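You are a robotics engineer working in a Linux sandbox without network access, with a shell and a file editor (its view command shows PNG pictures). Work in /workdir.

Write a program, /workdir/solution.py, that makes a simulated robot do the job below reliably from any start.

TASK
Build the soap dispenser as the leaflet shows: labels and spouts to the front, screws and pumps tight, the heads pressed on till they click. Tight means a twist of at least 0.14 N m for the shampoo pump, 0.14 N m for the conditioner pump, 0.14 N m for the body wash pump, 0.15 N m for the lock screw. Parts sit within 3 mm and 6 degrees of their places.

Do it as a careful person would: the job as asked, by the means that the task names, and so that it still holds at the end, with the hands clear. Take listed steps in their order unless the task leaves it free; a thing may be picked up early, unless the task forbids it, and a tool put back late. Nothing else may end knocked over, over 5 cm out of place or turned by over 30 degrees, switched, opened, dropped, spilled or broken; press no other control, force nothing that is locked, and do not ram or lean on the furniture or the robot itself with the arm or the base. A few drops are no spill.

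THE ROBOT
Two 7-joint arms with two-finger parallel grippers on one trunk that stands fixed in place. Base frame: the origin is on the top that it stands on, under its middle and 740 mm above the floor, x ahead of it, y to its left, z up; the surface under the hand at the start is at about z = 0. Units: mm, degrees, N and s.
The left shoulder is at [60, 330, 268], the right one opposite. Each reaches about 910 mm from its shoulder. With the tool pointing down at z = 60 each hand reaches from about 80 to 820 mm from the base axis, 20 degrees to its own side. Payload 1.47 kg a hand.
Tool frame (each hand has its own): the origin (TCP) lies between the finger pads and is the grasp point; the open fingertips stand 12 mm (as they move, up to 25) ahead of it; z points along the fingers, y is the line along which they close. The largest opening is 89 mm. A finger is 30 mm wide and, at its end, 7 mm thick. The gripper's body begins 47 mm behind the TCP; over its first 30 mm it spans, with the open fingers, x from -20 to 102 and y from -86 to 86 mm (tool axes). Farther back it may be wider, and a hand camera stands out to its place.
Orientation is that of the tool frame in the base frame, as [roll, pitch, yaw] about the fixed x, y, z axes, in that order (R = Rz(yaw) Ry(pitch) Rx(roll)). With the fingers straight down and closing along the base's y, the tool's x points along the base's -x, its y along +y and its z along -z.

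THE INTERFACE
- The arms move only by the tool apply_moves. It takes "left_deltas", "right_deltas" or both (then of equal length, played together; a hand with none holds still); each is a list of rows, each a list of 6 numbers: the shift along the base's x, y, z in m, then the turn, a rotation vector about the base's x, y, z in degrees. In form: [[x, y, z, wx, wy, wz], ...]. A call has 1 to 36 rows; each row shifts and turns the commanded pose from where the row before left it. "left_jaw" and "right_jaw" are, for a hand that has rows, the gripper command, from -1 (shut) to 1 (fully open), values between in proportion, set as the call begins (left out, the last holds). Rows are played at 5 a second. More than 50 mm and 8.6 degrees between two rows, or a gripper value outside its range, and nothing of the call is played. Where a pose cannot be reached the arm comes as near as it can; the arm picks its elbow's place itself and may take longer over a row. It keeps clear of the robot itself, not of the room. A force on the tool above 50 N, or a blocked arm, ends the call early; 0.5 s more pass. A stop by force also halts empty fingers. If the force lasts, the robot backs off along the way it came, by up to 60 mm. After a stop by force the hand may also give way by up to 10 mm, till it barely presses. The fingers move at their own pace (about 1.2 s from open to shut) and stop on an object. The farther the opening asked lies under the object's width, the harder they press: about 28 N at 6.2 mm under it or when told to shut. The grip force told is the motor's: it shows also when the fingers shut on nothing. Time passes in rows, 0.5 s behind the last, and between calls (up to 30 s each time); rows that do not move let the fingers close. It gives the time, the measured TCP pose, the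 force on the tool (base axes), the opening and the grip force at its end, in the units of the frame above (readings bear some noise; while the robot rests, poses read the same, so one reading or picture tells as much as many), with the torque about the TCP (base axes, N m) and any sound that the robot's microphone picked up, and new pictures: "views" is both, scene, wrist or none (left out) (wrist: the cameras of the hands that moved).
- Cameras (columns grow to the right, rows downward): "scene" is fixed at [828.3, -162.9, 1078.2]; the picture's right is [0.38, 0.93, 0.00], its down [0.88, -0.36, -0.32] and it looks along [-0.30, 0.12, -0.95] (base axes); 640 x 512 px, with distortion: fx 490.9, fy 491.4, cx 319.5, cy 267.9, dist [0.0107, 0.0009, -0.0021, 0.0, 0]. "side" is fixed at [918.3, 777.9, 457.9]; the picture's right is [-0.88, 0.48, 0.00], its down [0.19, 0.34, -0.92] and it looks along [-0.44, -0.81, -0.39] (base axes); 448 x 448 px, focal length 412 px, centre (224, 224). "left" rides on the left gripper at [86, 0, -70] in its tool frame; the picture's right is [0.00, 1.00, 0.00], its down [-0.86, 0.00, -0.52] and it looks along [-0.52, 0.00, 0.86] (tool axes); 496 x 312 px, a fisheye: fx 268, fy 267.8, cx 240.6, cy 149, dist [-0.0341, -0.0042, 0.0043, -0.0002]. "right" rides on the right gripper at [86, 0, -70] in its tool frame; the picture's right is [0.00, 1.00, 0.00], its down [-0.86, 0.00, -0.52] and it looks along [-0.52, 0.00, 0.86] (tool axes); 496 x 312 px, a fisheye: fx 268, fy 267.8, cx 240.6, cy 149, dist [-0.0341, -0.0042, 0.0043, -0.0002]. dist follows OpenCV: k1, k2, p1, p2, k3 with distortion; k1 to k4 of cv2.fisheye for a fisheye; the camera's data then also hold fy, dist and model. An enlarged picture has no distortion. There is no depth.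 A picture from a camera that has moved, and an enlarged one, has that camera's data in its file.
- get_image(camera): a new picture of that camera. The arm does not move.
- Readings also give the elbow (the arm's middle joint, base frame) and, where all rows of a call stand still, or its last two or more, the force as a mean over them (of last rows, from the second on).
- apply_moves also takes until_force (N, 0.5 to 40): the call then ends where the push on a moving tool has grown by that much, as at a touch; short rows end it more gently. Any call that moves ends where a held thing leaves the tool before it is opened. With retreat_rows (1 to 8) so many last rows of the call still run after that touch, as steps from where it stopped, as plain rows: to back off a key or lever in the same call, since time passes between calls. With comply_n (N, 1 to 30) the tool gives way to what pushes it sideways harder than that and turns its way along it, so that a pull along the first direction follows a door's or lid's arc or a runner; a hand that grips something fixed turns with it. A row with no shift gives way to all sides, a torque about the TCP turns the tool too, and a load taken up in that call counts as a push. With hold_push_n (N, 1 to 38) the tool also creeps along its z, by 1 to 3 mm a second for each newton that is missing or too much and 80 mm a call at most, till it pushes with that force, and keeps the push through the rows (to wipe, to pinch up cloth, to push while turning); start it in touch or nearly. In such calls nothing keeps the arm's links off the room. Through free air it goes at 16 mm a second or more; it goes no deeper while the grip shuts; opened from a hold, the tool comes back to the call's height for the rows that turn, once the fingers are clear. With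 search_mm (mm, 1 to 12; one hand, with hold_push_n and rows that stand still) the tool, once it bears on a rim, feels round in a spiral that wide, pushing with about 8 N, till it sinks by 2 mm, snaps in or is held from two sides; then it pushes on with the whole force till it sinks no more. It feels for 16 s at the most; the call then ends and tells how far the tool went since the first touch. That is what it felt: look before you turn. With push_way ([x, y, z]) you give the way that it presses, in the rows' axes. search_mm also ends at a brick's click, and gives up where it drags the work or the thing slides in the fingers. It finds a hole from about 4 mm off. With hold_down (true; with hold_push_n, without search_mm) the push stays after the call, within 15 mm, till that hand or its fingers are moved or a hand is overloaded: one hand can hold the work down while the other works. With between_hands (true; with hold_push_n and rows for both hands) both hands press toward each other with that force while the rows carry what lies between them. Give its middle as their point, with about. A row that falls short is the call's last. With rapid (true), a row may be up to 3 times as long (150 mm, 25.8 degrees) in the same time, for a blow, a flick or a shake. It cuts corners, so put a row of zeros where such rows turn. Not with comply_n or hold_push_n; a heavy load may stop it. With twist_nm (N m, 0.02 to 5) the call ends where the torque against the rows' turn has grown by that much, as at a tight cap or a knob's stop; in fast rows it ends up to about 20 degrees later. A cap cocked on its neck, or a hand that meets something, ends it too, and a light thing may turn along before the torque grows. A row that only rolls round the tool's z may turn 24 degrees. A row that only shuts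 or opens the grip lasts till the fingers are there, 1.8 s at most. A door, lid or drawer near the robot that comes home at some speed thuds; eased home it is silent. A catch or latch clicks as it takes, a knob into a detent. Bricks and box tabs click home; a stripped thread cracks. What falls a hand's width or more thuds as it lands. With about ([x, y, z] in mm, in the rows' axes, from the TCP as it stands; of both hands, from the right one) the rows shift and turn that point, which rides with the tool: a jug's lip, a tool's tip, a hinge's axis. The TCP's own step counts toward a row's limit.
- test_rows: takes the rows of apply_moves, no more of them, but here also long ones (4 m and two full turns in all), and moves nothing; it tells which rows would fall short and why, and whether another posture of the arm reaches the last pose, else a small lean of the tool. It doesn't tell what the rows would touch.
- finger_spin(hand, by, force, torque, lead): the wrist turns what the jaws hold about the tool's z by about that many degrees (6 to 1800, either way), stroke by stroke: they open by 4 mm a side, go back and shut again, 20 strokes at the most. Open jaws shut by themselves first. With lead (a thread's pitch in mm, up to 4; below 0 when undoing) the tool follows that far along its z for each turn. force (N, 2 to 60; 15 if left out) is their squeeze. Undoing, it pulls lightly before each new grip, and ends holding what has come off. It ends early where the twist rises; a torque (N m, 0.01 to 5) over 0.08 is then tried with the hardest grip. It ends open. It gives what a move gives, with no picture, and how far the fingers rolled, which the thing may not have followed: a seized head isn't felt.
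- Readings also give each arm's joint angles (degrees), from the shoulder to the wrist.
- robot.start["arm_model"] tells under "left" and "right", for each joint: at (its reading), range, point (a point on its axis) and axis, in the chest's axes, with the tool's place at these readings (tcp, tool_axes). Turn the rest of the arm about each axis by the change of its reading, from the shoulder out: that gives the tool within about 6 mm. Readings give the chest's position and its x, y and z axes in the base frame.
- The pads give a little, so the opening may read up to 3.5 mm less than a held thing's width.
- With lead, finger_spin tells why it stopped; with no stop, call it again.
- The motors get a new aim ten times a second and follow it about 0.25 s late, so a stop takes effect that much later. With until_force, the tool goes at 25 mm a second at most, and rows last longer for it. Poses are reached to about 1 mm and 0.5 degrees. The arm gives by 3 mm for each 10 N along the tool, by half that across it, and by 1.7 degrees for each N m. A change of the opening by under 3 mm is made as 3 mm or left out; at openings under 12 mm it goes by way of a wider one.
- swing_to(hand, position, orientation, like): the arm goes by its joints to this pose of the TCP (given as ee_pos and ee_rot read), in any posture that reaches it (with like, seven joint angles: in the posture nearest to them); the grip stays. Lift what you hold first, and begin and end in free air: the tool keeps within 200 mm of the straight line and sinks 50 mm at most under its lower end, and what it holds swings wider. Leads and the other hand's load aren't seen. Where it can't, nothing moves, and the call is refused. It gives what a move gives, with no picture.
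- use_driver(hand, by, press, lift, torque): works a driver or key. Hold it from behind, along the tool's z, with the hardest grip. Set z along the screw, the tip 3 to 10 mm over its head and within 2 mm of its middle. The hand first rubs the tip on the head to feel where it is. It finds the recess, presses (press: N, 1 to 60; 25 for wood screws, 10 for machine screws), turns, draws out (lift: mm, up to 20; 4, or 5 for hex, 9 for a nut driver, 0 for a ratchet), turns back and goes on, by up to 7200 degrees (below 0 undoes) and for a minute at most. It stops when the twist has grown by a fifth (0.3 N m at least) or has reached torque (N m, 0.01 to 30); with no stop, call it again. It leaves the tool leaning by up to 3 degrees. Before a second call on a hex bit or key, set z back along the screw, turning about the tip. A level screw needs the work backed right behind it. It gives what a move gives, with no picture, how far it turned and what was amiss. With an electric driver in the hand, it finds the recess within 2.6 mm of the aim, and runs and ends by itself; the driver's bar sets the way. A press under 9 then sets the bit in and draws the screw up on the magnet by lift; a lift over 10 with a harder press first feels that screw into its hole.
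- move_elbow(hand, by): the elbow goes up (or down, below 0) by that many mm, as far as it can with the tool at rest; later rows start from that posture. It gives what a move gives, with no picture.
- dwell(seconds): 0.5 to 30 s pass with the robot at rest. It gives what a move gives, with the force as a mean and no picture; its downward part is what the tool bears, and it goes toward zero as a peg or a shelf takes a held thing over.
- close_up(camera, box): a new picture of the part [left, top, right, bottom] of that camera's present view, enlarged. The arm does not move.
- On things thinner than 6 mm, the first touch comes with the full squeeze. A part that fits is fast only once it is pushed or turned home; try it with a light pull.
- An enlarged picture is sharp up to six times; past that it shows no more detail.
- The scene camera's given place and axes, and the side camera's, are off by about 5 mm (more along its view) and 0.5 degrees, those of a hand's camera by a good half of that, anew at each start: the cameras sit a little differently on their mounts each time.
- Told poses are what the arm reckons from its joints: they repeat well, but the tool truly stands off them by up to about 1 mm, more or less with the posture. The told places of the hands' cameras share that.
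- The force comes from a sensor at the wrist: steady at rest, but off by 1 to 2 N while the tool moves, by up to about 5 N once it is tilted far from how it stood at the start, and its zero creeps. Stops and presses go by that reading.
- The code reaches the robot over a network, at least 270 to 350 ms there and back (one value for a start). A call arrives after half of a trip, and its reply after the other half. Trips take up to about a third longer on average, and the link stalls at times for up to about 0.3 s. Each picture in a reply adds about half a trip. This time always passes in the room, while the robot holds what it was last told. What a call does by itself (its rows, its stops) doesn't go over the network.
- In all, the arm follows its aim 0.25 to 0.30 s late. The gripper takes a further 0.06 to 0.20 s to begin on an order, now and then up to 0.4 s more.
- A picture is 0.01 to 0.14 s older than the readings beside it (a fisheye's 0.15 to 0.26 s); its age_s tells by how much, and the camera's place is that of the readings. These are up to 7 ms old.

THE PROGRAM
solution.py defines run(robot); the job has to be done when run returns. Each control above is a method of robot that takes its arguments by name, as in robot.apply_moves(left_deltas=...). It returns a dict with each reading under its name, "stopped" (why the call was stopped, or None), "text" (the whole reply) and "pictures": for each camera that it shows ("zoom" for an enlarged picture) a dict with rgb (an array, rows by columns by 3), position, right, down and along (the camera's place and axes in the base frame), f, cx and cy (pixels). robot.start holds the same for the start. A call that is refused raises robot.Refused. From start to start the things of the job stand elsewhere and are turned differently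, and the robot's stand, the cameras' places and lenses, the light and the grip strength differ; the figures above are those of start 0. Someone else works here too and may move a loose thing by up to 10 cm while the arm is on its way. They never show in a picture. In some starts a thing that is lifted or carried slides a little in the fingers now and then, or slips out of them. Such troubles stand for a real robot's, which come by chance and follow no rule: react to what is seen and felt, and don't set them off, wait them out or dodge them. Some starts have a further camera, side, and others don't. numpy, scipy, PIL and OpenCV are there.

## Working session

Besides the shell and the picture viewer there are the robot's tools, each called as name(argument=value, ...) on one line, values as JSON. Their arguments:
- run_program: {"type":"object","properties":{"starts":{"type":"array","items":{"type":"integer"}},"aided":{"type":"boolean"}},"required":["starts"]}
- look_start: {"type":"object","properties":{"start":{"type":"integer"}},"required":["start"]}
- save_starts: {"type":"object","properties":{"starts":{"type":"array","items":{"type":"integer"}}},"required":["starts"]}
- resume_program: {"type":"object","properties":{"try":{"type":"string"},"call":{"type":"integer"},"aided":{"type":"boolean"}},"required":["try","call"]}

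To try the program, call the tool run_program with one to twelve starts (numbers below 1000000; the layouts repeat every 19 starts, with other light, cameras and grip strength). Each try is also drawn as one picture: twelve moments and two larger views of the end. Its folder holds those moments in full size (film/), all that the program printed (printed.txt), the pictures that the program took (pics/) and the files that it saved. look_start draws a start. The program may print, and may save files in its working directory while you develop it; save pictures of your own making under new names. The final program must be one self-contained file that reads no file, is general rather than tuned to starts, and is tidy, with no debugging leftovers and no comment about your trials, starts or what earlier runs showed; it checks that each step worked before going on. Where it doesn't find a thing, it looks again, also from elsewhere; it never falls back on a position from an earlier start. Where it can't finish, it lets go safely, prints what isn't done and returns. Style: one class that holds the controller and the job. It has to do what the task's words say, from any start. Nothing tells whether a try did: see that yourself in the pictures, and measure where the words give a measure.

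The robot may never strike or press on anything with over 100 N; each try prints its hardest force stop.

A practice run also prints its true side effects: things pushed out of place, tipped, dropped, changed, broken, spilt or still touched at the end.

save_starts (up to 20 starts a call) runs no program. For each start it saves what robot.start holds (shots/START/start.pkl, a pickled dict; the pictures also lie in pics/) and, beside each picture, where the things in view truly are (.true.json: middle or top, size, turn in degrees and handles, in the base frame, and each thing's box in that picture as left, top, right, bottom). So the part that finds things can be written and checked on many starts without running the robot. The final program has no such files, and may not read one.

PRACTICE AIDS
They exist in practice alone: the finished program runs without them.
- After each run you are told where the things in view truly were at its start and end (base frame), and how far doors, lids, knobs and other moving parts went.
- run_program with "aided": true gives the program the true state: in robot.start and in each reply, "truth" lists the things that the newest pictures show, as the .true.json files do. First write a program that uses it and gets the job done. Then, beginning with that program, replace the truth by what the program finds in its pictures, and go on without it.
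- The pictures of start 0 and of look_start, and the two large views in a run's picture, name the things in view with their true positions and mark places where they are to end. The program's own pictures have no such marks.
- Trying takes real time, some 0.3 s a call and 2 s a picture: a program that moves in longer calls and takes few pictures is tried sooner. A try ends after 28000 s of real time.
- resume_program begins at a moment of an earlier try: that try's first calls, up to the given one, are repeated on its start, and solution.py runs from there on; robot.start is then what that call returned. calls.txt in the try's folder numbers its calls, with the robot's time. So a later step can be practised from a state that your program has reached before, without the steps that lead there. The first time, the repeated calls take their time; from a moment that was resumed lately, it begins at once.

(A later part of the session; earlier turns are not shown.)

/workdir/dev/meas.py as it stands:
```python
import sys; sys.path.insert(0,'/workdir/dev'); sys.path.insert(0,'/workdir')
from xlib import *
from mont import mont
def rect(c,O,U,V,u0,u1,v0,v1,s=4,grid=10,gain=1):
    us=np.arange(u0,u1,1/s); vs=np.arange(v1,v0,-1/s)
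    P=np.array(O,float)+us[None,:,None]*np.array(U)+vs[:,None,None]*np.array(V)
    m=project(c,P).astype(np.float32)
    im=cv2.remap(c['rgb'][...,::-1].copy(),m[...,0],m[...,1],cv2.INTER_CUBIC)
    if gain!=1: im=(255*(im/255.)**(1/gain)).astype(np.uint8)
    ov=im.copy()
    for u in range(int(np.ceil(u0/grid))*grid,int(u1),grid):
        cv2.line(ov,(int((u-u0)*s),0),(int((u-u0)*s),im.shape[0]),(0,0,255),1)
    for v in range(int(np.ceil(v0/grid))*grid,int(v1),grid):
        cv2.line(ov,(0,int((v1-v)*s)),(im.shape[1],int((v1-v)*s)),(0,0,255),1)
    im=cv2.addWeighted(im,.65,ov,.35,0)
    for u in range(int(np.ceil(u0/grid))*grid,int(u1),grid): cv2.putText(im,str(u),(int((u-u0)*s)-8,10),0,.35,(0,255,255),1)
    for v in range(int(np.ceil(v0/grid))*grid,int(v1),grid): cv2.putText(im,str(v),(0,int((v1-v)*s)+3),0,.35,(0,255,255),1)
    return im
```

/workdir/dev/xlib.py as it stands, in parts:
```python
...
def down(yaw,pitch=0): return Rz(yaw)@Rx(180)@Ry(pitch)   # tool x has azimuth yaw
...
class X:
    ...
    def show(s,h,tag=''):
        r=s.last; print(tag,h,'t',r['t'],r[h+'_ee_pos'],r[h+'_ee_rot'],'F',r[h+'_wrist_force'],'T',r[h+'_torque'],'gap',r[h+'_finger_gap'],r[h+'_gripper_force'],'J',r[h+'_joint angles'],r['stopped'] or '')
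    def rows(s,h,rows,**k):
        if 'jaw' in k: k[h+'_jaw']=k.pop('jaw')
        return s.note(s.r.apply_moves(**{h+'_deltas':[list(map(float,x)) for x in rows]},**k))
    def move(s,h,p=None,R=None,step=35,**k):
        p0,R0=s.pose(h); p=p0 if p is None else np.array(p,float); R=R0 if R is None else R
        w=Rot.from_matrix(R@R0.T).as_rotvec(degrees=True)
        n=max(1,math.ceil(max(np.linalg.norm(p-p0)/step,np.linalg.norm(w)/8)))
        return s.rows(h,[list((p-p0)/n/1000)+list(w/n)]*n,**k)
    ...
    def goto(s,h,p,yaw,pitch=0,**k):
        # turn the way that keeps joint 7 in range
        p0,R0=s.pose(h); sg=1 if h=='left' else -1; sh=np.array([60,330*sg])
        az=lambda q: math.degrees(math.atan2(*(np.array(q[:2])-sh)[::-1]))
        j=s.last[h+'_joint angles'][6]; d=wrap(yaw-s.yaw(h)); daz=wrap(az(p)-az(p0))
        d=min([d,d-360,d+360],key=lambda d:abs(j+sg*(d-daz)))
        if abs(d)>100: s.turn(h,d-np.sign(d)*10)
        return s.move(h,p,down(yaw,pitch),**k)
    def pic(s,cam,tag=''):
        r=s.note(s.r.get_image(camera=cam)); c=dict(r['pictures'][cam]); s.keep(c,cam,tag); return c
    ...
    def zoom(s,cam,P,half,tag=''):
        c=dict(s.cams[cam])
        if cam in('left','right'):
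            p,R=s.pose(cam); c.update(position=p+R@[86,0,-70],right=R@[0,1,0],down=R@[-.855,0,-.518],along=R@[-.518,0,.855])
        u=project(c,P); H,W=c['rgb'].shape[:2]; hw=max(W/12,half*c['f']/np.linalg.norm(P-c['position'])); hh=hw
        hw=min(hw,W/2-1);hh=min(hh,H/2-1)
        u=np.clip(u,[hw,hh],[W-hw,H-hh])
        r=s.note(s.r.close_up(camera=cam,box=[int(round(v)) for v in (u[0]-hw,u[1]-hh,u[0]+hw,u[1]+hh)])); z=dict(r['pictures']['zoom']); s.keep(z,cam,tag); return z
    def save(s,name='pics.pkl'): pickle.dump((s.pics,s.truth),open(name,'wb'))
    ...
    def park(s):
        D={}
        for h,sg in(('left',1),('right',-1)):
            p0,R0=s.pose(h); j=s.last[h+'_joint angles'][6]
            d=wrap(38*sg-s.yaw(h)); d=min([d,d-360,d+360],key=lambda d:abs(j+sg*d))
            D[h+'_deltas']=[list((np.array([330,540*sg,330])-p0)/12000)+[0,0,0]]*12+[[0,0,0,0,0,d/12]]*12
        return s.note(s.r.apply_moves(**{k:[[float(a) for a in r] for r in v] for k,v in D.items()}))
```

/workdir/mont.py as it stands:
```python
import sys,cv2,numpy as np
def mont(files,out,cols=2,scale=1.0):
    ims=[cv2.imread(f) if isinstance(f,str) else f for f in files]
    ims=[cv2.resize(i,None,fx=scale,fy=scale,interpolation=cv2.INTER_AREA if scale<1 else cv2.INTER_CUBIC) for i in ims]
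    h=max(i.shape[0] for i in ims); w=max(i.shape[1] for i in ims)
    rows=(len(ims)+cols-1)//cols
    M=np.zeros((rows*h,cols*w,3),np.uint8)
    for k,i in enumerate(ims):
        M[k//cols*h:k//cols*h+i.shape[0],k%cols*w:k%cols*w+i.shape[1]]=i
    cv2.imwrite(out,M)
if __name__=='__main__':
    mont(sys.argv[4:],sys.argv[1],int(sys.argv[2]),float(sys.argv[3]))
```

run_program(starts=[2,3,6,10,11,14,15,17], aided=true)

```text
start 2: the program ran to its end; ended at 9 s after 6 calls; force stops 0; side effects: none; picture: runs/005_start2/film.png
truly, at the start (base frame, mm): dispenser stand middle [488.0, -3.0, 58.0], turned 22.0 degrees; shampoo flask middle [399.0, -240.0, 67.0], turned 92.0 degrees; body wash flask middle [403.0, -325.0, 67.0], turned 92.0 degrees; conditioner flask middle [407.0, -410.0, 67.0], turned 92.0 degrees; drip grid middle [537.0, 270.0, 16.0], turned 91.0 degrees; bottle yoke middle [498.0, -321.0, 17.0], turned 92.0 degrees; drip pan middle [573.0, -318.0, 11.0], turned 92.0 degrees; shampoo pump middle [378.0, 306.0, 81.0], turned 91.0 degrees; body wash pump middle [379.0, 250.0, 81.0], turned 91.0 degrees; conditioner pump middle [376.0, 362.0, 81.0], turned 91.0 degrees; shampoo pump head middle [469.0, 343.0, 13.0], turned 91.0 degrees; conditioner pump head middle [472.0, 223.0, 13.0], turned 91.0 degrees; lock screw middle [590.0, 353.0, 16.0], turned 91.0 degrees; body wash pump head middle [471.0, 283.0, 13.0], turned 91.0 degrees; lock screw middle [607.0, 307.0, 8.0], turned -35.0 degrees; soap dispenser leaflet middle [206.0, -5.0, 133.0], turned 84.0 degrees
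truly, at the end (base frame, mm): dispenser stand middle [488.0, -3.0, 58.0], turned 22.0 degrees; shampoo flask middle [399.0, -240.0, 67.0], turned 92.0 degrees; body wash flask middle [403.0, -325.0, 67.0], turned 92.0 degrees; conditioner flask middle [407.0, -410.0, 67.0], turned 92.0 degrees; drip grid middle [537.0, 270.0, 16.0], turned 91.0 degrees; bottle yoke middle [498.0, -321.0, 17.0], turned 92.0 degrees; drip pan middle [573.0, -318.0, 11.0], turned 92.0 degrees; shampoo pump middle [378.0, 306.0, 81.0], turned 91.0 degrees; body wash pump middle [379.0, 250.0, 81.0], turned 91.0 degrees; conditioner pump middle [376.0, 362.0, 81.0], turned 91.0 degrees; shampoo pump head middle [469.0, 343.0, 13.0], turned 91.0 degrees; conditioner pump head middle [472.0, 223.0, 13.0], turned 91.0 degrees; lock screw middle [590.0, 353.0, 16.0], turned 91.0 degrees; body wash pump head middle [471.0, 283.0, 13.0], turned 91.0 degrees; lock screw middle [607.0, 307.0, 8.0], turned -35.0 degrees; guest towel middle [256.0, 535.0, 24.0], its own corners [[373.0, 495.0, 7.0], [357.0, 599.0, 7.0], [149.0, 599.0, 25.0], [131.0, 475.0, 49.0]], 26% lying open
 left t 5.6 [329.7, 539.1, 329.5] [-179.9, 0.1, 38.1] F [0.0, -0.2, 0.0] T [0.02, 0.0, -0.01] gap 88.9 0.0 J [2.5, -32.1, -30.2, 125.1, -15.6, 83.7, 16.2] 
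 right t 5.6 [330.8, -539.2, 330.1] [180.0, 0.1, -38.2] F [-0.1, 0.0, 0.1] T [0.0, -0.03, 0.0] gap 88.9 0.0 J [1.7, -31.6, -29.6, 124.9, -15.1, 83.7, 15.8]

start 3: the program ran to its end; ended at 8 s after 6 calls; force stops 0; side effects: none; picture: runs/005_start3/film.png
truly, at the start (base frame, mm): dispenser stand middle [449.0, 70.0, 58.0], turned 9.0 degrees; shampoo flask middle [387.0, -220.0, 67.0], turned 90.0 degrees; body wash flask middle [387.0, -305.0, 67.0], turned 90.0 degrees; conditioner flask middle [387.0, -390.0, 67.0], turned 90.0 degrees; drip grid middle [537.0, 269.0, 16.0], turned 89.0 degrees; bottle yoke middle [482.0, -305.0, 17.0], turned 90.0 degrees; drip pan middle [557.0, -305.0, 11.0], turned 90.0 degrees; shampoo pump middle [379.0, 311.0, 81.0], turned 89.0 degrees; body wash pump middle [378.0, 255.0, 81.0], turned 89.0 degrees; conditioner pump middle [380.0, 367.0, 81.0], turned 89.0 degrees; shampoo pump head middle [472.0, 345.0, 13.0], turned 89.0 degrees; conditioner pump head middle [470.0, 225.0, 13.0], turned 89.0 degrees; lock screw middle [592.0, 350.0, 16.0], turned 89.0 degrees; body wash pump head middle [471.0, 285.0, 13.0], turned 89.0 degrees; lock screw middle [643.0, 336.0, 4.0], turned 127.0 degrees; pump tray middle [484.0, 309.0, 58.0], turned 89.0 degrees
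truly, at the end (base frame, mm): dispenser stand middle [449.0, 70.0, 58.0], turned 9.0 degrees; shampoo flask middle [387.0, -220.0, 67.0], turned 90.0 degrees; body wash flask middle [387.0, -305.0, 67.0], turned 90.0 degrees; conditioner flask middle [387.0, -390.0, 67.0], turned 90.0 degrees; drip grid middle [537.0, 269.0, 16.0], turned 89.0 degrees; bottle yoke middle [482.0, -305.0, 17.0], turned 90.0 degrees; drip pan middle [557.0, -305.0, 11.0], turned 90.0 degrees; shampoo pump middle [379.0, 311.0, 81.0], turned 89.0 degrees; body wash pump middle [378.0, 255.0, 81.0], turned 89.0 degrees; conditioner pump middle [380.0, 367.0, 81.0], turned 89.0 degrees; shampoo pump head middle [472.0, 345.0, 13.0], turned 89.0 degrees; conditioner pump head middle [470.0, 225.0, 13.0], turned 89.0 degrees; lock screw middle [592.0, 350.0, 16.0], turned 89.0 degrees; body wash pump head middle [471.0, 285.0, 13.0], turned 89.0 degrees; lock screw middle [643.0, 336.0, 4.0], turned 127.0 degrees; guest towel middle [256.0, 535.0, 24.0], its own corners [[373.0, 495.0, 7.0], [357.0, 599.0, 7.0], [149.0, 599.0, 25.0], [131.0, 475.0, 49.0]], 26% lying open
 left t 5.6 [330.3, 539.7, 329.1] [180.0, 0.2, 38.2] F [0.3, 0.0, 0.1] T [0.0, 0.05, 0.0] gap 88.8 0.1 J [3.0, -32.0, -30.6, 125.0, -15.7, 83.7, 16.4] 
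 right t 5.6 [329.6, -540.1, 330.1] [180.0, 0.0, -38.2] F [-0.2, -0.1, 0.2] T [0.02, -0.02, 0.01] gap 88.8 0.0 J [-0.5, -31.2, -28.2, 125.1, -14.3, 83.2, 14.8]

start 6: the program ran to its end; ended at 8 s after 6 calls; force stops 0; side effects: none; picture: runs/005_start6/film.png
truly, at the start (base frame, mm): dispenser stand middle [537.0, -1.0, 58.0], turned 110.0 degrees; shampoo flask middle [449.0, -242.0, 67.0], turned 85.0 degrees; body wash flask middle [442.0, -327.0, 67.0], turned 85.0 degrees; conditioner flask middle [435.0, -412.0, 67.0], turned 85.0 degrees; drip grid middle [581.0, 256.0, 16.0], turned 87.0 degrees; bottle yoke middle [537.0, -335.0, 17.0], turned 85.0 degrees; drip pan middle [611.0, -341.0, 11.0], turned 85.0 degrees; shampoo pump middle [425.0, 305.0, 81.0], turned 87.0 degrees; body wash pump middle [422.0, 249.0, 81.0], turned 87.0 degrees; conditioner pump middle [428.0, 361.0, 81.0], turned 87.0 degrees; shampoo pump head middle [519.0, 335.0, 13.0], turned 87.0 degrees; conditioner pump head middle [512.0, 215.0, 13.0], turned 87.0 degrees; lock screw middle [640.0, 335.0, 16.0], turned 87.0 degrees; body wash pump head middle [505.0, 273.0, 13.0], turned -123.0 degrees; lock screw middle [653.0, 295.0, 16.0], turned 61.0 degrees; soap dispenser leaflet middle [256.0, -18.0, 133.0], turned 90.0 degrees
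truly, at the end (base frame, mm): dispenser stand middle [537.0, -1.0, 58.0], turned 110.0 degrees; shampoo flask middle [449.0, -242.0, 67.0], turned 85.0 degrees; body wash flask middle [442.0, -327.0, 67.0], turned 85.0 degrees; conditioner flask middle [435.0, -412.0, 67.0], turned 85.0 degrees; drip grid middle [581.0, 256.0, 16.0], turned 87.0 degrees; bottle yoke middle [537.0, -335.0, 17.0], turned 85.0 degrees; drip pan middle [611.0, -341.0, 11.0], turned 85.0 degrees; shampoo pump middle [425.0, 305.0, 81.0], turned 87.0 degrees; body wash pump middle [422.0, 249.0, 81.0], turned 87.0 degrees; conditioner pump middle [428.0, 361.0, 81.0], turned 87.0 degrees; shampoo pump head middle [519.0, 335.0, 13.0], turned 87.0 degrees; conditioner pump head middle [512.0, 215.0, 13.0], turned 87.0 degrees; lock screw middle [640.0, 335.0, 16.0], turned 87.0 degrees; body wash pump head middle [505.0, 273.0, 13.0], turned -123.0 degrees; lock screw middle [653.0, 295.0, 16.0], turned 61.0 degrees; guest towel middle [306.0, 535.0, 24.0], its own corners [[423.0, 495.0, 7.0], [407.0, 599.0, 7.0], [199.0, 599.0, 25.0], [181.0, 475.0, 49.0]], 26% lying open
 left t 5.6 [330.6, 540.2, 330.8] [-179.8, 0.2, 38.2] F [-0.3, 0.0, 0.2] T [0.0, -0.04, -0.01] gap 88.8 0.1 J [0.9, -31.2, -29.1, 124.7, -14.8, 83.7, 15.4] 
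 right t 5.6 [329.5, -540.6, 330.7] [179.9, 0.0, -38.5] F [0.2, -0.1, -0.3] T [0.02, 0.04, 0.0] gap 88.8 0.0 J [2.9, -32.2, -30.5, 124.9, -15.9, 83.9, 16.6]

start 10: the program ran to its end; ended at 8 s after 6 calls; force stops 0; side effects: none; picture: runs/005_start10/film.png
truly, at the start (base frame, mm): dispenser stand middle [557.0, -82.0, 58.0], turned -82.0 degrees; shampoo flask middle [449.0, -331.0, 67.0], turned 93.0 degrees; body wash flask middle [452.0, -416.0, 67.0], turned 93.0 degrees; conditioner flask middle [456.0, -501.0, 67.0], turned 93.0 degrees; drip grid middle [578.0, 171.0, 16.0], turned 91.0 degrees; bottle yoke middle [547.0, -411.0, 17.0], turned 93.0 degrees; drip pan middle [622.0, -408.0, 11.0], turned 93.0 degrees; shampoo pump middle [419.0, 209.0, 81.0], turned 91.0 degrees; body wash pump middle [419.0, 153.0, 81.0], turned 91.0 degrees; conditioner pump middle [418.0, 265.0, 81.0], turned 91.0 degrees; shampoo pump head middle [511.0, 245.0, 13.0], turned 91.0 degrees; conditioner pump head middle [512.0, 125.0, 13.0], turned 91.0 degrees; lock screw middle [645.0, 251.0, 16.0], turned -171.0 degrees; body wash pump head middle [511.0, 185.0, 13.0], turned 91.0 degrees; lock screw middle [632.0, 209.0, 16.0], turned 91.0 degrees; soap dispenser leaflet middle [255.0, -68.0, 133.0], turned 91.0 degrees
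truly, at the end (base frame, mm): dispenser stand middle [557.0, -82.0, 58.0], turned -82.0 degrees; shampoo flask middle [449.0, -331.0, 67.0], turned 93.0 degrees; body wash flask middle [452.0, -416.0, 67.0], turned 93.0 degrees; conditioner flask middle [456.0, -501.0, 67.0], turned 93.0 degrees; drip grid middle [578.0, 171.0, 16.0], turned 91.0 degrees; bottle yoke middle [547.0, -411.0, 17.0], turned 93.0 degrees; drip pan middle [622.0, -408.0, 11.0], turned 93.0 degrees; shampoo pump middle [419.0, 209.0, 81.0], turned 91.0 degrees; body wash pump middle [419.0, 153.0, 81.0], turned 91.0 degrees; conditioner pump middle [418.0, 265.0, 81.0], turned 91.0 degrees; shampoo pump head middle [511.0, 245.0, 13.0], turned 91.0 degrees; conditioner pump head middle [512.0, 125.0, 13.0], turned 91.0 degrees; lock screw middle [645.0, 251.0, 16.0], turned -171.0 degrees; body wash pump head middle [511.0, 185.0, 13.0], turned 91.0 degrees; lock screw middle [632.0, 209.0, 16.0], turned 91.0 degrees; guest towel middle [306.0, 435.0, 24.0], its own corners [[423.0, 395.0, 7.0], [407.0, 499.0, 7.0], [199.0, 499.0, 25.0], [181.0, 375.0, 49.0]], 26% lying open
 left t 5.6 [329.4, 540.8, 329.9] [179.9, -0.1, 38.1] F [0.1, 0.1, -0.2] T [-0.02, 0.02, 0.0] gap 88.8 0.0 J [1.0, -31.8, -29.3, 125.2, -15.0, 83.3, 15.4] 
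 right t 5.6 [330.8, -540.5, 329.9] [179.9, 0.1, -38.2] F [0.1, -0.2, 0.1] T [0.03, 0.01, 0.0] gap 88.8 0.0 J [2.2, -31.6, -30.0, 124.8, -15.4, 83.7, 15.9]

start 11: the program ran to its end; ended at 8 s after 6 calls; force stops 0; side effects: none; picture: runs/005_start11/film.png
truly, at the start (base frame, mm): dispenser stand middle [539.0, 96.0, 58.0], turned -17.0 degrees; shampoo flask middle [445.0, -180.0, 67.0], turned 90.0 degrees; body wash flask middle [445.0, -265.0, 67.0], turned 90.0 degrees; conditioner flask middle [445.0, -350.0, 67.0], turned 90.0 degrees; drip grid middle [587.0, 320.0, 16.0], turned 92.0 degrees; bottle yoke middle [540.0, -265.0, 17.0], turned 90.0 degrees; drip pan middle [615.0, -265.0, 11.0], turned 90.0 degrees; shampoo pump middle [427.0, 355.0, 81.0], turned 92.0 degrees; body wash pump middle [429.0, 299.0, 81.0], turned 92.0 degrees; conditioner pump middle [425.0, 411.0, 81.0], turned 92.0 degrees; shampoo pump head middle [518.0, 393.0, 13.0], turned 92.0 degrees; conditioner pump head middle [522.0, 273.0, 13.0], turned 92.0 degrees; lock screw middle [639.0, 404.0, 16.0], turned 92.0 degrees; body wash pump head middle [520.0, 333.0, 13.0], turned 92.0 degrees; lock screw middle [655.0, 348.0, 16.0], turned -95.0 degrees; soap dispenser leaflet middle [262.0, 128.0, 133.0], turned 93.0 degrees
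truly, at the end (base frame, mm): dispenser stand middle [539.0, 96.0, 58.0], turned -17.0 degrees; shampoo flask middle [445.0, -180.0, 67.0], turned 90.0 degrees; body wash flask middle [445.0, -265.0, 67.0], turned 90.0 degrees; conditioner flask middle [445.0, -350.0, 67.0], turned 90.0 degrees; drip grid middle [587.0, 320.0, 16.0], turned 92.0 degrees; bottle yoke middle [540.0, -265.0, 17.0], turned 90.0 degrees; drip pan middle [615.0, -265.0, 11.0], turned 90.0 degrees; shampoo pump middle [427.0, 355.0, 81.0], turned 92.0 degrees; body wash pump middle [429.0, 299.0, 81.0], turned 92.0 degrees; conditioner pump middle [425.0, 411.0, 81.0], turned 92.0 degrees; shampoo pump head middle [518.0, 393.0, 13.0], turned 92.0 degrees; conditioner pump head middle [522.0, 273.0, 13.0], turned 92.0 degrees; lock screw middle [639.0, 404.0, 16.0], turned 92.0 degrees; body wash pump head middle [520.0, 333.0, 13.0], turned 92.0 degrees; lock screw middle [655.0, 348.0, 16.0], turned -95.0 degrees; guest towel middle [306.0, 585.0, 24.0], its own corners [[423.0, 545.0, 7.0], [407.0, 649.0, 7.0], [199.0, 649.0, 25.0], [181.0, 525.0, 49.0]], 26% lying open
 left t 5.5 [329.8, 540.0, 329.7] [-179.8, 0.1, 38.3] F [-0.3, 0.5, 0.2] T [-0.07, -0.05, 0.0] gap 88.9 0.0 J [3.1, -32.2, -30.6, 125.0, -15.9, 83.8, 16.6] 
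 right t 5.5 [329.9, -539.4, 329.7] [179.9, 0.1, -38.1] F [0.3, 0.3, 0.3] T [-0.04, 0.05, 0.0] gap 88.9 0.1 J [1.7, -31.8, -29.6, 125.1, -15.3, 83.6, 15.9]

start 14: the program ran to its end; ended at 8 s after 6 calls; force stops 0; side effects: none; picture: runs/005_start14/film.png
truly, at the start (base frame, mm): dispenser stand middle [423.0, -34.0, 58.0], turned 29.0 degrees; shampoo flask middle [354.0, -274.0, 67.0], turned 87.0 degrees; body wash flask middle [349.0, -358.0, 67.0], turned 87.0 degrees; conditioner flask middle [345.0, -443.0, 67.0], turned 87.0 degrees; drip grid middle [479.0, 225.0, 16.0], turned 90.0 degrees; bottle yoke middle [444.0, -363.0, 17.0], turned 87.0 degrees; drip pan middle [519.0, -367.0, 11.0], turned 87.0 degrees; shampoo pump middle [320.0, 265.0, 81.0], turned 90.0 degrees; body wash pump middle [320.0, 209.0, 81.0], turned 90.0 degrees; conditioner pump middle [320.0, 321.0, 81.0], turned 90.0 degrees; shampoo pump head middle [413.0, 300.0, 13.0], turned 90.0 degrees; conditioner pump head middle [413.0, 180.0, 13.0], turned 90.0 degrees; lock screw middle [516.0, 294.0, 8.0], turned -139.0 degrees; body wash pump head middle [413.0, 240.0, 13.0], turned 90.0 degrees; soap dispenser leaflet middle [162.0, -19.0, 133.0], turned 91.0 degrees; pump tray middle [425.0, 265.0, 58.0], turned 90.0 degrees
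truly, at the end (base frame, mm): dispenser stand middle [423.0, -34.0, 58.0], turned 29.0 degrees; shampoo flask middle [354.0, -274.0, 67.0], turned 87.0 degrees; body wash flask middle [349.0, -358.0, 67.0], turned 87.0 degrees; conditioner flask middle [345.0, -443.0, 67.0], turned 87.0 degrees; drip grid middle [479.0, 225.0, 16.0], turned 90.0 degrees; bottle yoke middle [444.0, -363.0, 17.0], turned 87.0 degrees; drip pan middle [519.0, -367.0, 11.0], turned 87.0 degrees; shampoo pump middle [320.0, 265.0, 81.0], turned 90.0 degrees; body wash pump middle [320.0, 209.0, 81.0], turned 90.0 degrees; conditioner pump middle [320.0, 321.0, 81.0], turned 90.0 degrees; shampoo pump head middle [413.0, 300.0, 13.0], turned 90.0 degrees; conditioner pump head middle [413.0, 180.0, 13.0], turned 90.0 degrees; lock screw middle [516.0, 294.0, 8.0], turned -139.0 degrees; body wash pump head middle [413.0, 240.0, 13.0], turned 90.0 degrees; lock screw middle [533.0, 263.0, 16.0], turned 90.0 degrees; guest towel middle [206.0, 485.0, 24.0], its own corners [[323.0, 445.0, 7.0], [307.0, 549.0, 7.0], [99.0, 549.0, 25.0], [81.0, 425.0, 49.0]], 26% lying open
 left t 5.6 [330.8, 539.3, 330.4] [-179.9, -0.3, 38.5] F [0.0, 0.2, 0.0] T [-0.03, -0.01, 0.0] gap 88.7 0.1 J [1.9, -32.0, -29.6, 125.2, -15.5, 83.4, 16.5] 
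 right t 5.6 [330.8, -540.1, 330.2] [-180.0, 0.2, -38.2] F [-0.1, -0.2, 0.0] T [0.02, -0.01, 0.0] gap 88.7 0.1 J [3.3, -32.0, -30.8, 124.8, -15.8, 83.9, 16.4]

start 15: the program ran to its end; ended at 9 s after 6 calls; force stops 0; side effects: none; picture: runs/005_start15/film.png
truly, at the start (base frame, mm): dispenser stand middle [525.0, -105.0, 58.0], turned 145.0 degrees; shampoo flask middle [443.0, -319.0, 67.0], turned 93.0 degrees; body wash flask middle [447.0, -404.0, 67.0], turned 93.0 degrees; conditioner flask middle [452.0, -488.0, 67.0], turned 93.0 degrees; drip grid middle [604.0, 166.0, 16.0], turned 93.0 degrees; bottle yoke middle [542.0, -399.0, 17.0], turned 93.0 degrees; drip pan middle [617.0, -395.0, 11.0], turned 93.0 degrees; shampoo pump middle [443.0, 199.0, 81.0], turned 93.0 degrees; body wash pump middle [446.0, 143.0, 81.0], turned 93.0 degrees; conditioner pump middle [441.0, 255.0, 81.0], turned 93.0 degrees; shampoo pump head middle [534.0, 238.0, 13.0], turned 93.0 degrees; conditioner pump head middle [540.0, 118.0, 13.0], turned 93.0 degrees; lock screw middle [654.0, 251.0, 16.0], turned 93.0 degrees; body wash pump head middle [526.0, 159.0, 13.0], turned -74.0 degrees; lock screw middle [648.0, 185.0, 8.0], turned -67.0 degrees; soap dispenser leaflet middle [265.0, -85.0, 133.0], turned 91.0 degrees
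truly, at the end (base frame, mm): dispenser stand middle [525.0, -105.0, 58.0], turned 145.0 degrees; shampoo flask middle [443.0, -319.0, 67.0], turned 93.0 degrees; body wash flask middle [447.0, -404.0, 67.0], turned 93.0 degrees; conditioner flask middle [452.0, -488.0, 67.0], turned 93.0 degrees; drip grid middle [604.0, 166.0, 16.0], turned 93.0 degrees; bottle yoke middle [542.0, -399.0, 17.0], turned 93.0 degrees; drip pan middle [617.0, -395.0, 11.0], turned 93.0 degrees; shampoo pump middle [443.0, 199.0, 81.0], turned 93.0 degrees; body wash pump middle [446.0, 143.0, 81.0], turned 93.0 degrees; conditioner pump middle [441.0, 255.0, 81.0], turned 93.0 degrees; shampoo pump head middle [534.0, 238.0, 13.0], turned 93.0 degrees; conditioner pump head middle [540.0, 118.0, 13.0], turned 93.0 degrees; lock screw middle [654.0, 251.0, 16.0], turned 93.0 degrees; body wash pump head middle [526.0, 159.0, 13.0], turned -74.0 degrees; lock screw middle [648.0, 185.0, 8.0], turned -67.0 degrees; guest towel middle [306.0, 435.0, 24.0], its own corners [[423.0, 395.0, 7.0], [407.0, 499.0, 7.0], [199.0, 499.0, 25.0], [181.0, 375.0, 49.0]], 26% lying open
 left t 5.5 [329.7, 539.9, 330.1] [-180.0, -0.1, 38.1] F [0.3, 0.4, -0.6] T [-0.05, 0.04, -0.01] gap 88.9 0.0 J [1.8, -32.0, -29.7, 125.1, -15.4, 83.5, 15.8] 
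 right t 5.5 [330.5, -540.9, 330.8] [-180.0, 0.1, -38.5] F [-0.3, -0.1, -0.5] T [0.03, -0.02, 0.0] gap 88.9 0.0 J [3.3, -32.1, -30.9, 124.7, -15.9, 83.9, 16.7]

start 17: the program ran to its end; ended at 8 s after 6 calls; force stops 0; side effects: none; picture: runs/005_start17/film.png
truly, at the start (base frame, mm): dispenser stand middle [537.0, 77.0, 58.0], turned -111.0 degrees; shampoo flask middle [450.0, -144.0, 67.0], turned 90.0 degrees; body wash flask middle [450.0, -229.0, 67.0], turned 90.0 degrees; conditioner flask middle [449.0, -314.0, 67.0], turned 90.0 degrees; drip grid middle [582.0, 355.0, 16.0], turned 87.0 degrees; bottle yoke middle [545.0, -229.0, 17.0], turned 90.0 degrees; drip pan middle [620.0, -230.0, 11.0], turned 90.0 degrees; shampoo pump middle [426.0, 404.0, 81.0], turned 87.0 degrees; body wash pump middle [422.0, 348.0, 81.0], turned 87.0 degrees; conditioner pump middle [429.0, 460.0, 81.0], turned 87.0 degrees; shampoo pump head middle [533.0, 428.0, 13.0], turned 143.0 degrees; conditioner pump head middle [513.0, 314.0, 13.0], turned 87.0 degrees; lock screw middle [641.0, 434.0, 16.0], turned 87.0 degrees; body wash pump head middle [517.0, 374.0, 13.0], turned 87.0 degrees; lock screw middle [638.0, 390.0, 16.0], turned 87.0 degrees; soap dispenser leaflet middle [263.0, 39.0, 133.0], turned 92.0 degrees
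truly, at the end (base frame, mm): dispenser stand middle [537.0, 77.0, 58.0], turned -111.0 degrees; shampoo flask middle [450.0, -144.0, 67.0], turned 90.0 degrees; body wash flask middle [450.0, -229.0, 67.0], turned 90.0 degrees; conditioner flask middle [449.0, -314.0, 67.0], turned 90.0 degrees; drip grid middle [582.0, 355.0, 16.0], turned 87.0 degrees; bottle yoke middle [545.0, -229.0, 17.0], turned 90.0 degrees; drip pan middle [620.0, -230.0, 11.0], turned 90.0 degrees; shampoo pump middle [426.0, 404.0, 81.0], turned 87.0 degrees; body wash pump middle [422.0, 348.0, 81.0], turned 87.0 degrees; conditioner pump middle [429.0, 460.0, 81.0], turned 87.0 degrees; shampoo pump head middle [533.0, 428.0, 13.0], turned 143.0 degrees; conditioner pump head middle [513.0, 314.0, 13.0], turned 87.0 degrees; lock screw middle [641.0, 434.0, 16.0], turned 87.0 degrees; body wash pump head middle [517.0, 374.0, 13.0], turned 87.0 degrees; lock screw middle [638.0, 390.0, 16.0], turned 87.0 degrees; guest towel middle [306.0, 635.0, 24.0], its own corners [[423.0, 595.0, 7.0], [407.0, 699.0, 7.0], [199.0, 699.0, 25.0], [181.0, 575.0, 49.0]], 26% lying open
 left t 5.6 [330.1, 540.6, 331.0] [179.9, 0.0, 38.3] F [-0.1, 0.3, 0.0] T [-0.05, -0.01, 0.01] gap 88.8 0.0 J [2.8, -32.2, -30.5, 124.8, -15.7, 83.8, 16.3] 
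 right t 5.6 [329.5, -539.7, 329.6] [179.9, 0.0, -38.2] F [-0.1, -0.1, 0.1] T [0.02, -0.01, 0.01] gap 88.8 0.0 J [2.9, -32.3, -30.4, 125.2, -15.9, 83.7, 16.5]
```

```bash
cd /workdir; python3 -c "
import glob,pickle,cv2
from mont import mont
ims=[]
for f in sorted(glob.glob('runs/*/pics.pkl'))[2:]:
    P,T=pickle.load(open(f,'rb')); im=P[4]['rgb'][...,::-1].copy(); cv2.putText(im,f,(3,20),0,.7,(0,255,255),2); ims.append(im)
mont(ims,'pics/a.jpg',4,.7)
"
```

```text
(no output)
```

View /workdir/pics/a.jpg

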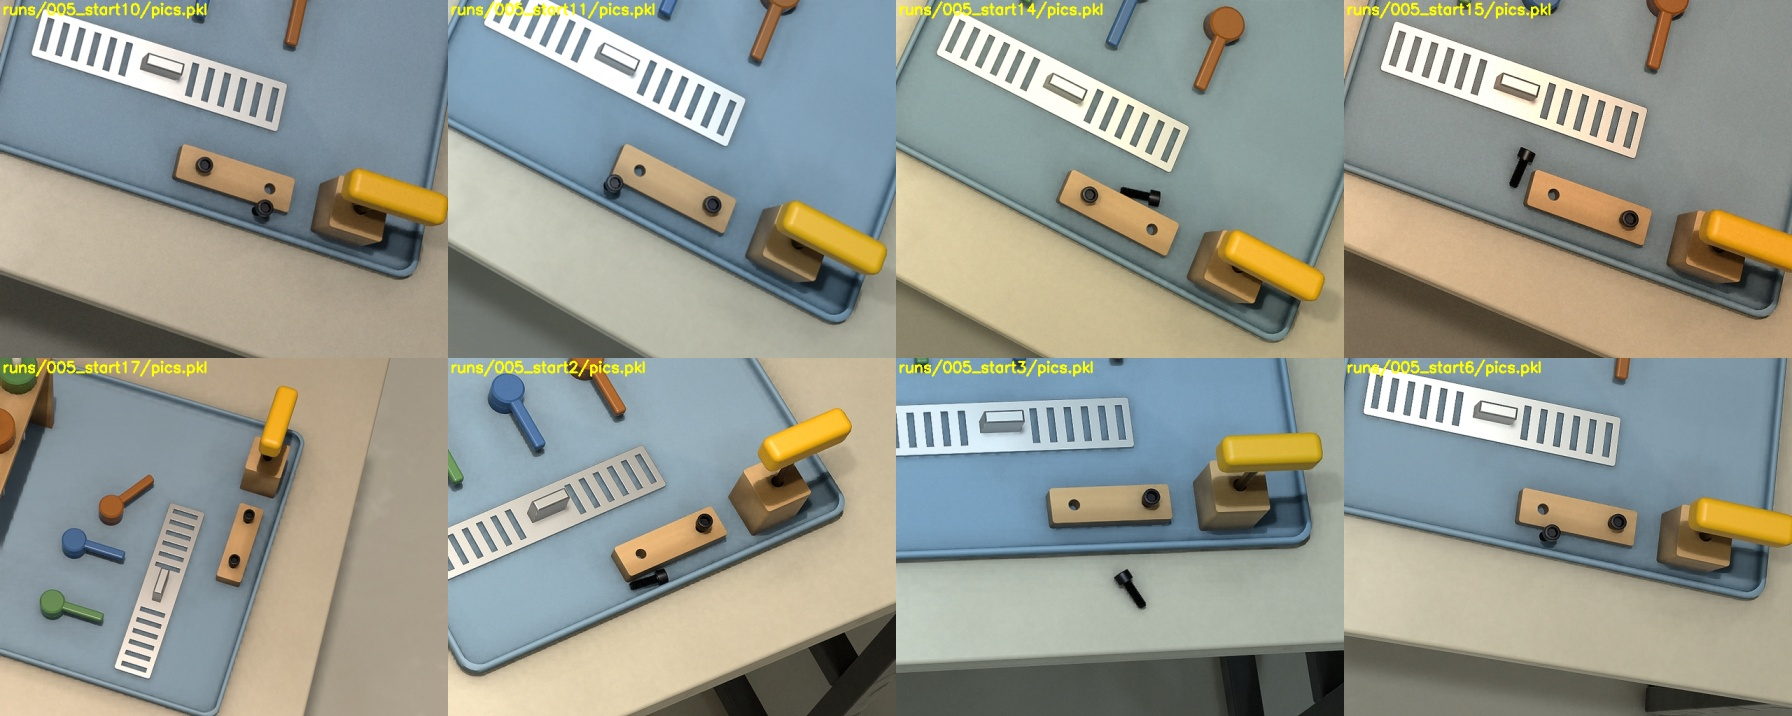

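```bash
cd /workdir; cat > dev/e4.py <<'E'
def run(robot):
    x=X(robot); x.park()
    c=x.cams['side']; p=np.array([620,380,330.])
    az=math.degrees(math.atan2(*(c['position']-p)[1::-1]))
    x.goto('left',p,az-90,jaw=-0.6); x.pic('side'); x.zoom('side',p+[0,0,70],130,'y'); x.zoom('side',p,40,'y')
    x.goto('left',p,az); x.zoom('side',p+[0,0,70],130,'x');  x.zoom('side',p,40,'x'); x.show('left')
    x.rows('left',[[0]*6]*6,jaw=0.3); x.zoom('side',p+[0,0,70],130,'x'); x.show('left')
    x.zoom('side',np.array([590,340,10]),60,'block')
    x.goto('left',[620,120,200],0)
    for j in(1,.5,0,-.4,-.7,-1):
        x.move('left',[620,120,35],down(0),jaw=j); x.rows('left',[[0]*6]*2)
        x.rows('left',[[0,0,-.001,0,0,0]]*30,until_force=3); r=x.last; print(j,r['left_ee_pos'],r['left_finger_gap'],r['left_wrist_force'],r['t'],r['stopped'])
    print(x.last['text'])
    x.rows('left',[[0]*6]*3); x.show('left')
    x.rows('left',[[0,0,.01,0,0,0]]); x.show('left')
    for i in range(4): x.rows('left',[[0]*6]); x.show('left')
    for i in range(4): x.move('left',[620,120,50],down(0)); x.show('left')
    x.save()
E
cat dev/xlib.py dev/e4.py > solution.py
```

```text
(no output)
```

run_program(starts=[2])

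```text
start 2: the program ran to its end; ended at 76 s after 40 calls; force stops 0; side effects: none; picture: runs/006_start2/film.png
truly, at the start (base frame, mm): dispenser stand middle [488.0, -3.0, 58.0], turned 22.0 degrees; shampoo flask middle [399.0, -240.0, 67.0], turned 92.0 degrees; body wash flask middle [403.0, -325.0, 67.0], turned 92.0 degrees; conditioner flask middle [407.0, -410.0, 67.0], turned 92.0 degrees; drip grid middle [537.0, 270.0, 16.0], turned 91.0 degrees; bottle yoke middle [498.0, -321.0, 17.0], turned 92.0 degrees; drip pan middle [573.0, -318.0, 11.0], turned 92.0 degrees; shampoo pump middle [378.0, 306.0, 81.0], turned 91.0 degrees; body wash pump middle [379.0, 250.0, 81.0], turned 91.0 degrees; conditioner pump middle [376.0, 362.0, 81.0], turned 91.0 degrees; shampoo pump head middle [469.0, 343.0, 13.0], turned 91.0 degrees; conditioner pump head middle [472.0, 223.0, 13.0], turned 91.0 degrees; lock screw middle [590.0, 353.0, 16.0], turned 91.0 degrees; body wash pump head middle [471.0, 283.0, 13.0], turned 91.0 degrees; lock screw middle [607.0, 307.0, 8.0], turned -35.0 degrees; soap dispenser leaflet middle [206.0, -5.0, 133.0], turned 84.0 degrees
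truly, at the end (base frame, mm): dispenser stand middle [488.0, -3.0, 58.0], turned 22.0 degrees; shampoo flask middle [399.0, -240.0, 67.0], turned 92.0 degrees; body wash flask middle [403.0, -325.0, 67.0], turned 92.0 degrees; conditioner flask middle [407.0, -410.0, 67.0], turned 92.0 degrees; drip grid middle [537.0, 270.0, 16.0], turned 91.0 degrees; bottle yoke middle [498.0, -321.0, 17.0], turned 92.0 degrees; drip pan middle [573.0, -318.0, 11.0], turned 92.0 degrees; shampoo pump middle [378.0, 306.0, 81.0], turned 91.0 degrees; body wash pump middle [379.0, 250.0, 81.0], turned 91.0 degrees; conditioner pump middle [376.0, 362.0, 81.0], turned 91.0 degrees; shampoo pump head middle [469.0, 343.0, 13.0], turned 91.0 degrees; conditioner pump head middle [472.0, 223.0, 13.0], turned 91.0 degrees; lock screw middle [589.0, 353.0, 16.0], turned 91.0 degrees; body wash pump head middle [471.0, 283.0, 13.0], turned 91.0 degrees; lock screw middle [607.0, 307.0, 8.0], turned -35.0 degrees; pump tray middle [482.0, 309.0, 58.0], turned 91.0 degrees
anded pose now lies on the row's line, as far along as the tool got
t: 63.7
left_ee_pos: [619.9, 120.1, 24.4]
left_ee_rot: [179.8, -0.4, 0.0]
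left_wrist_force: [-0.5, 0.1, 0.6]
left_torque: [-0.01, -0.04, 0.01]
left_finger_gap: 0.0
left_gripper_force: 22.3
left_joint angles: [40.8, 42.2, -24.2, 95.8, 22.3, 46.4, 6.7]
left_elbow: [250.0, 193.8, 453.1]
right_ee_pos: [330.3, -539.5, 329.6]
right_ee_rot: [179.9, 0.1, -37.9]
right_wrist_force: [-0.4, -0.2, 0.4]
right_torque: [0.03, -0.06, 0.0]
right_finger_gap: 88.9
right_gripper_force: 0.0
right_joint angles: [2.7, -32.1, -30.3, 125.0, -15.8, 83.8, 16.1]
right_elbow: [-55.9, -362.2, 540.0]
left joints allow a turn about the tool's z of: [220.0, -190.0]
chest position: [0.0, 0.2, 268.2]
chest axes: [[1.0, 0.0, 0.0], [0.0, 1.0, 0.0], [0.0, 0.0, 1.0]]
stopped in row 13 (left hand): the force on the tool changed by as much as was asked; the commanded pose now lies on the row's line, as far along as the tool got
 left t 65.2 [619.9, 120.1, 24.4] [179.8, -0.4, 0.0] F [-0.1, -0.2, 0.2] T [0.03, -0.02, 0.01] gap 0.0 21.7 J [40.8, 42.2, -24.2, 95.9, 22.4, 46.3, 6.7] 
 left t 66.3 [619.7, 120.1, 33.8] [179.8, -0.4, 0.0] F [-0.1, -0.1, -0.1] T [0.02, -0.03, 0.01] gap 0.0 22.0 J [41.1, 41.1, -24.5, 96.0, 21.8, 47.3, 7.0] 
 left t 67.5 [620.1, 120.3, 34.6] [179.8, -0.4, 0.0] F [0.0, 0.0, -0.3] T [0.0, -0.01, 0.0] gap 0.0 22.3 J [41.1, 41.1, -24.5, 95.9, 21.8, 47.3, 7.0] 
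 left t 68.7 [620.1, 120.3, 34.6] [179.8, -0.4, 0.0] F [0.4, -0.1, -0.1] T [0.03, 0.05, 0.01] gap 0.0 21.6 J [41.1, 41.1, -24.5, 95.9, 21.8, 47.3, 7.0] 
 left t 69.8 [620.1, 120.3, 34.6] [179.8, -0.4, 0.0] F [-0.1, 0.0, -0.1] T [0.0, -0.03, 0.01] gap 0.0 22.2 J [41.1, 41.1, -24.5, 95.9, 21.8, 47.3, 7.0] 
 left t 71.0 [620.1, 120.3, 34.5] [179.8, -0.4, 0.0] F [-0.1, 0.3, -0.2] T [-0.04, -0.03, 0.01] gap 0.0 22.3 J [41.1, 41.1, -24.5, 95.9, 21.8, 47.3, 7.0] 
 left t 72.0 [618.8, 120.3, 49.4] [-180.0, 0.1, 0.0] F [0.2, -0.1, -0.1] T [-0.01, 0.02, 0.0] gap 0.0 22.1 J [41.3, 39.7, -25.1, 95.4, 20.8, 49.7, 7.7] 
 left t 73.1 [621.3, 119.9, 50.4] [-180.0, 0.1, 0.0] F [-0.1, -0.2, 0.1] T [0.03, -0.03, 0.02] gap 0.0 22.3 J [41.1, 40.0, -25.0, 94.7, 20.8, 50.1, 7.7] 
 left t 74.3 [619.7, 119.6, 50.0] [-180.0, 0.1, 0.0] F [0.2, -0.3, -0.2] T [0.03, 0.02, 0.01] gap 0.0 22.0 J [41.3, 39.8, -25.0, 95.1, 20.8, 49.9, 7.8] 
 left t 75.4 [620.4, 120.6, 50.0] [-180.0, 0.1, 0.0] F [0.1, 0.2, 0.0] T [-0.04, 0.0, 0.01] gap 0.0 22.1 J [41.2, 39.8, -25.0, 95.1, 20.8, 49.8, 7.7]
```

```bash
cd /workdir; python3 -c "
import sys; sys.path.insert(0,'dev')
from meas import *
P,T=pickle.load(open('runs/006_start2/pics.pkl','rb'))
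p=np.array([620,380,330.]); d=P[0]['position']-p; d[2]=0; d/=np.linalg.norm(d); U=np.cross([0,0,1],d)
ims=[rect(P[i],p,U,[0,0,1],-120,120,-40,200,2.5,grid=20,gain=1.8) if i in(1,3,5) else rect(P[i],p,U,[0,0,1],-40,40,-40,40,7.5,gain=2.2) for i in(1,3,5,2,4)]
ims.append(P[6]['rgb'][...,::-1])
mont(ims,'pics/a.jpg',3,1)
"
```

```text
(no output)
```

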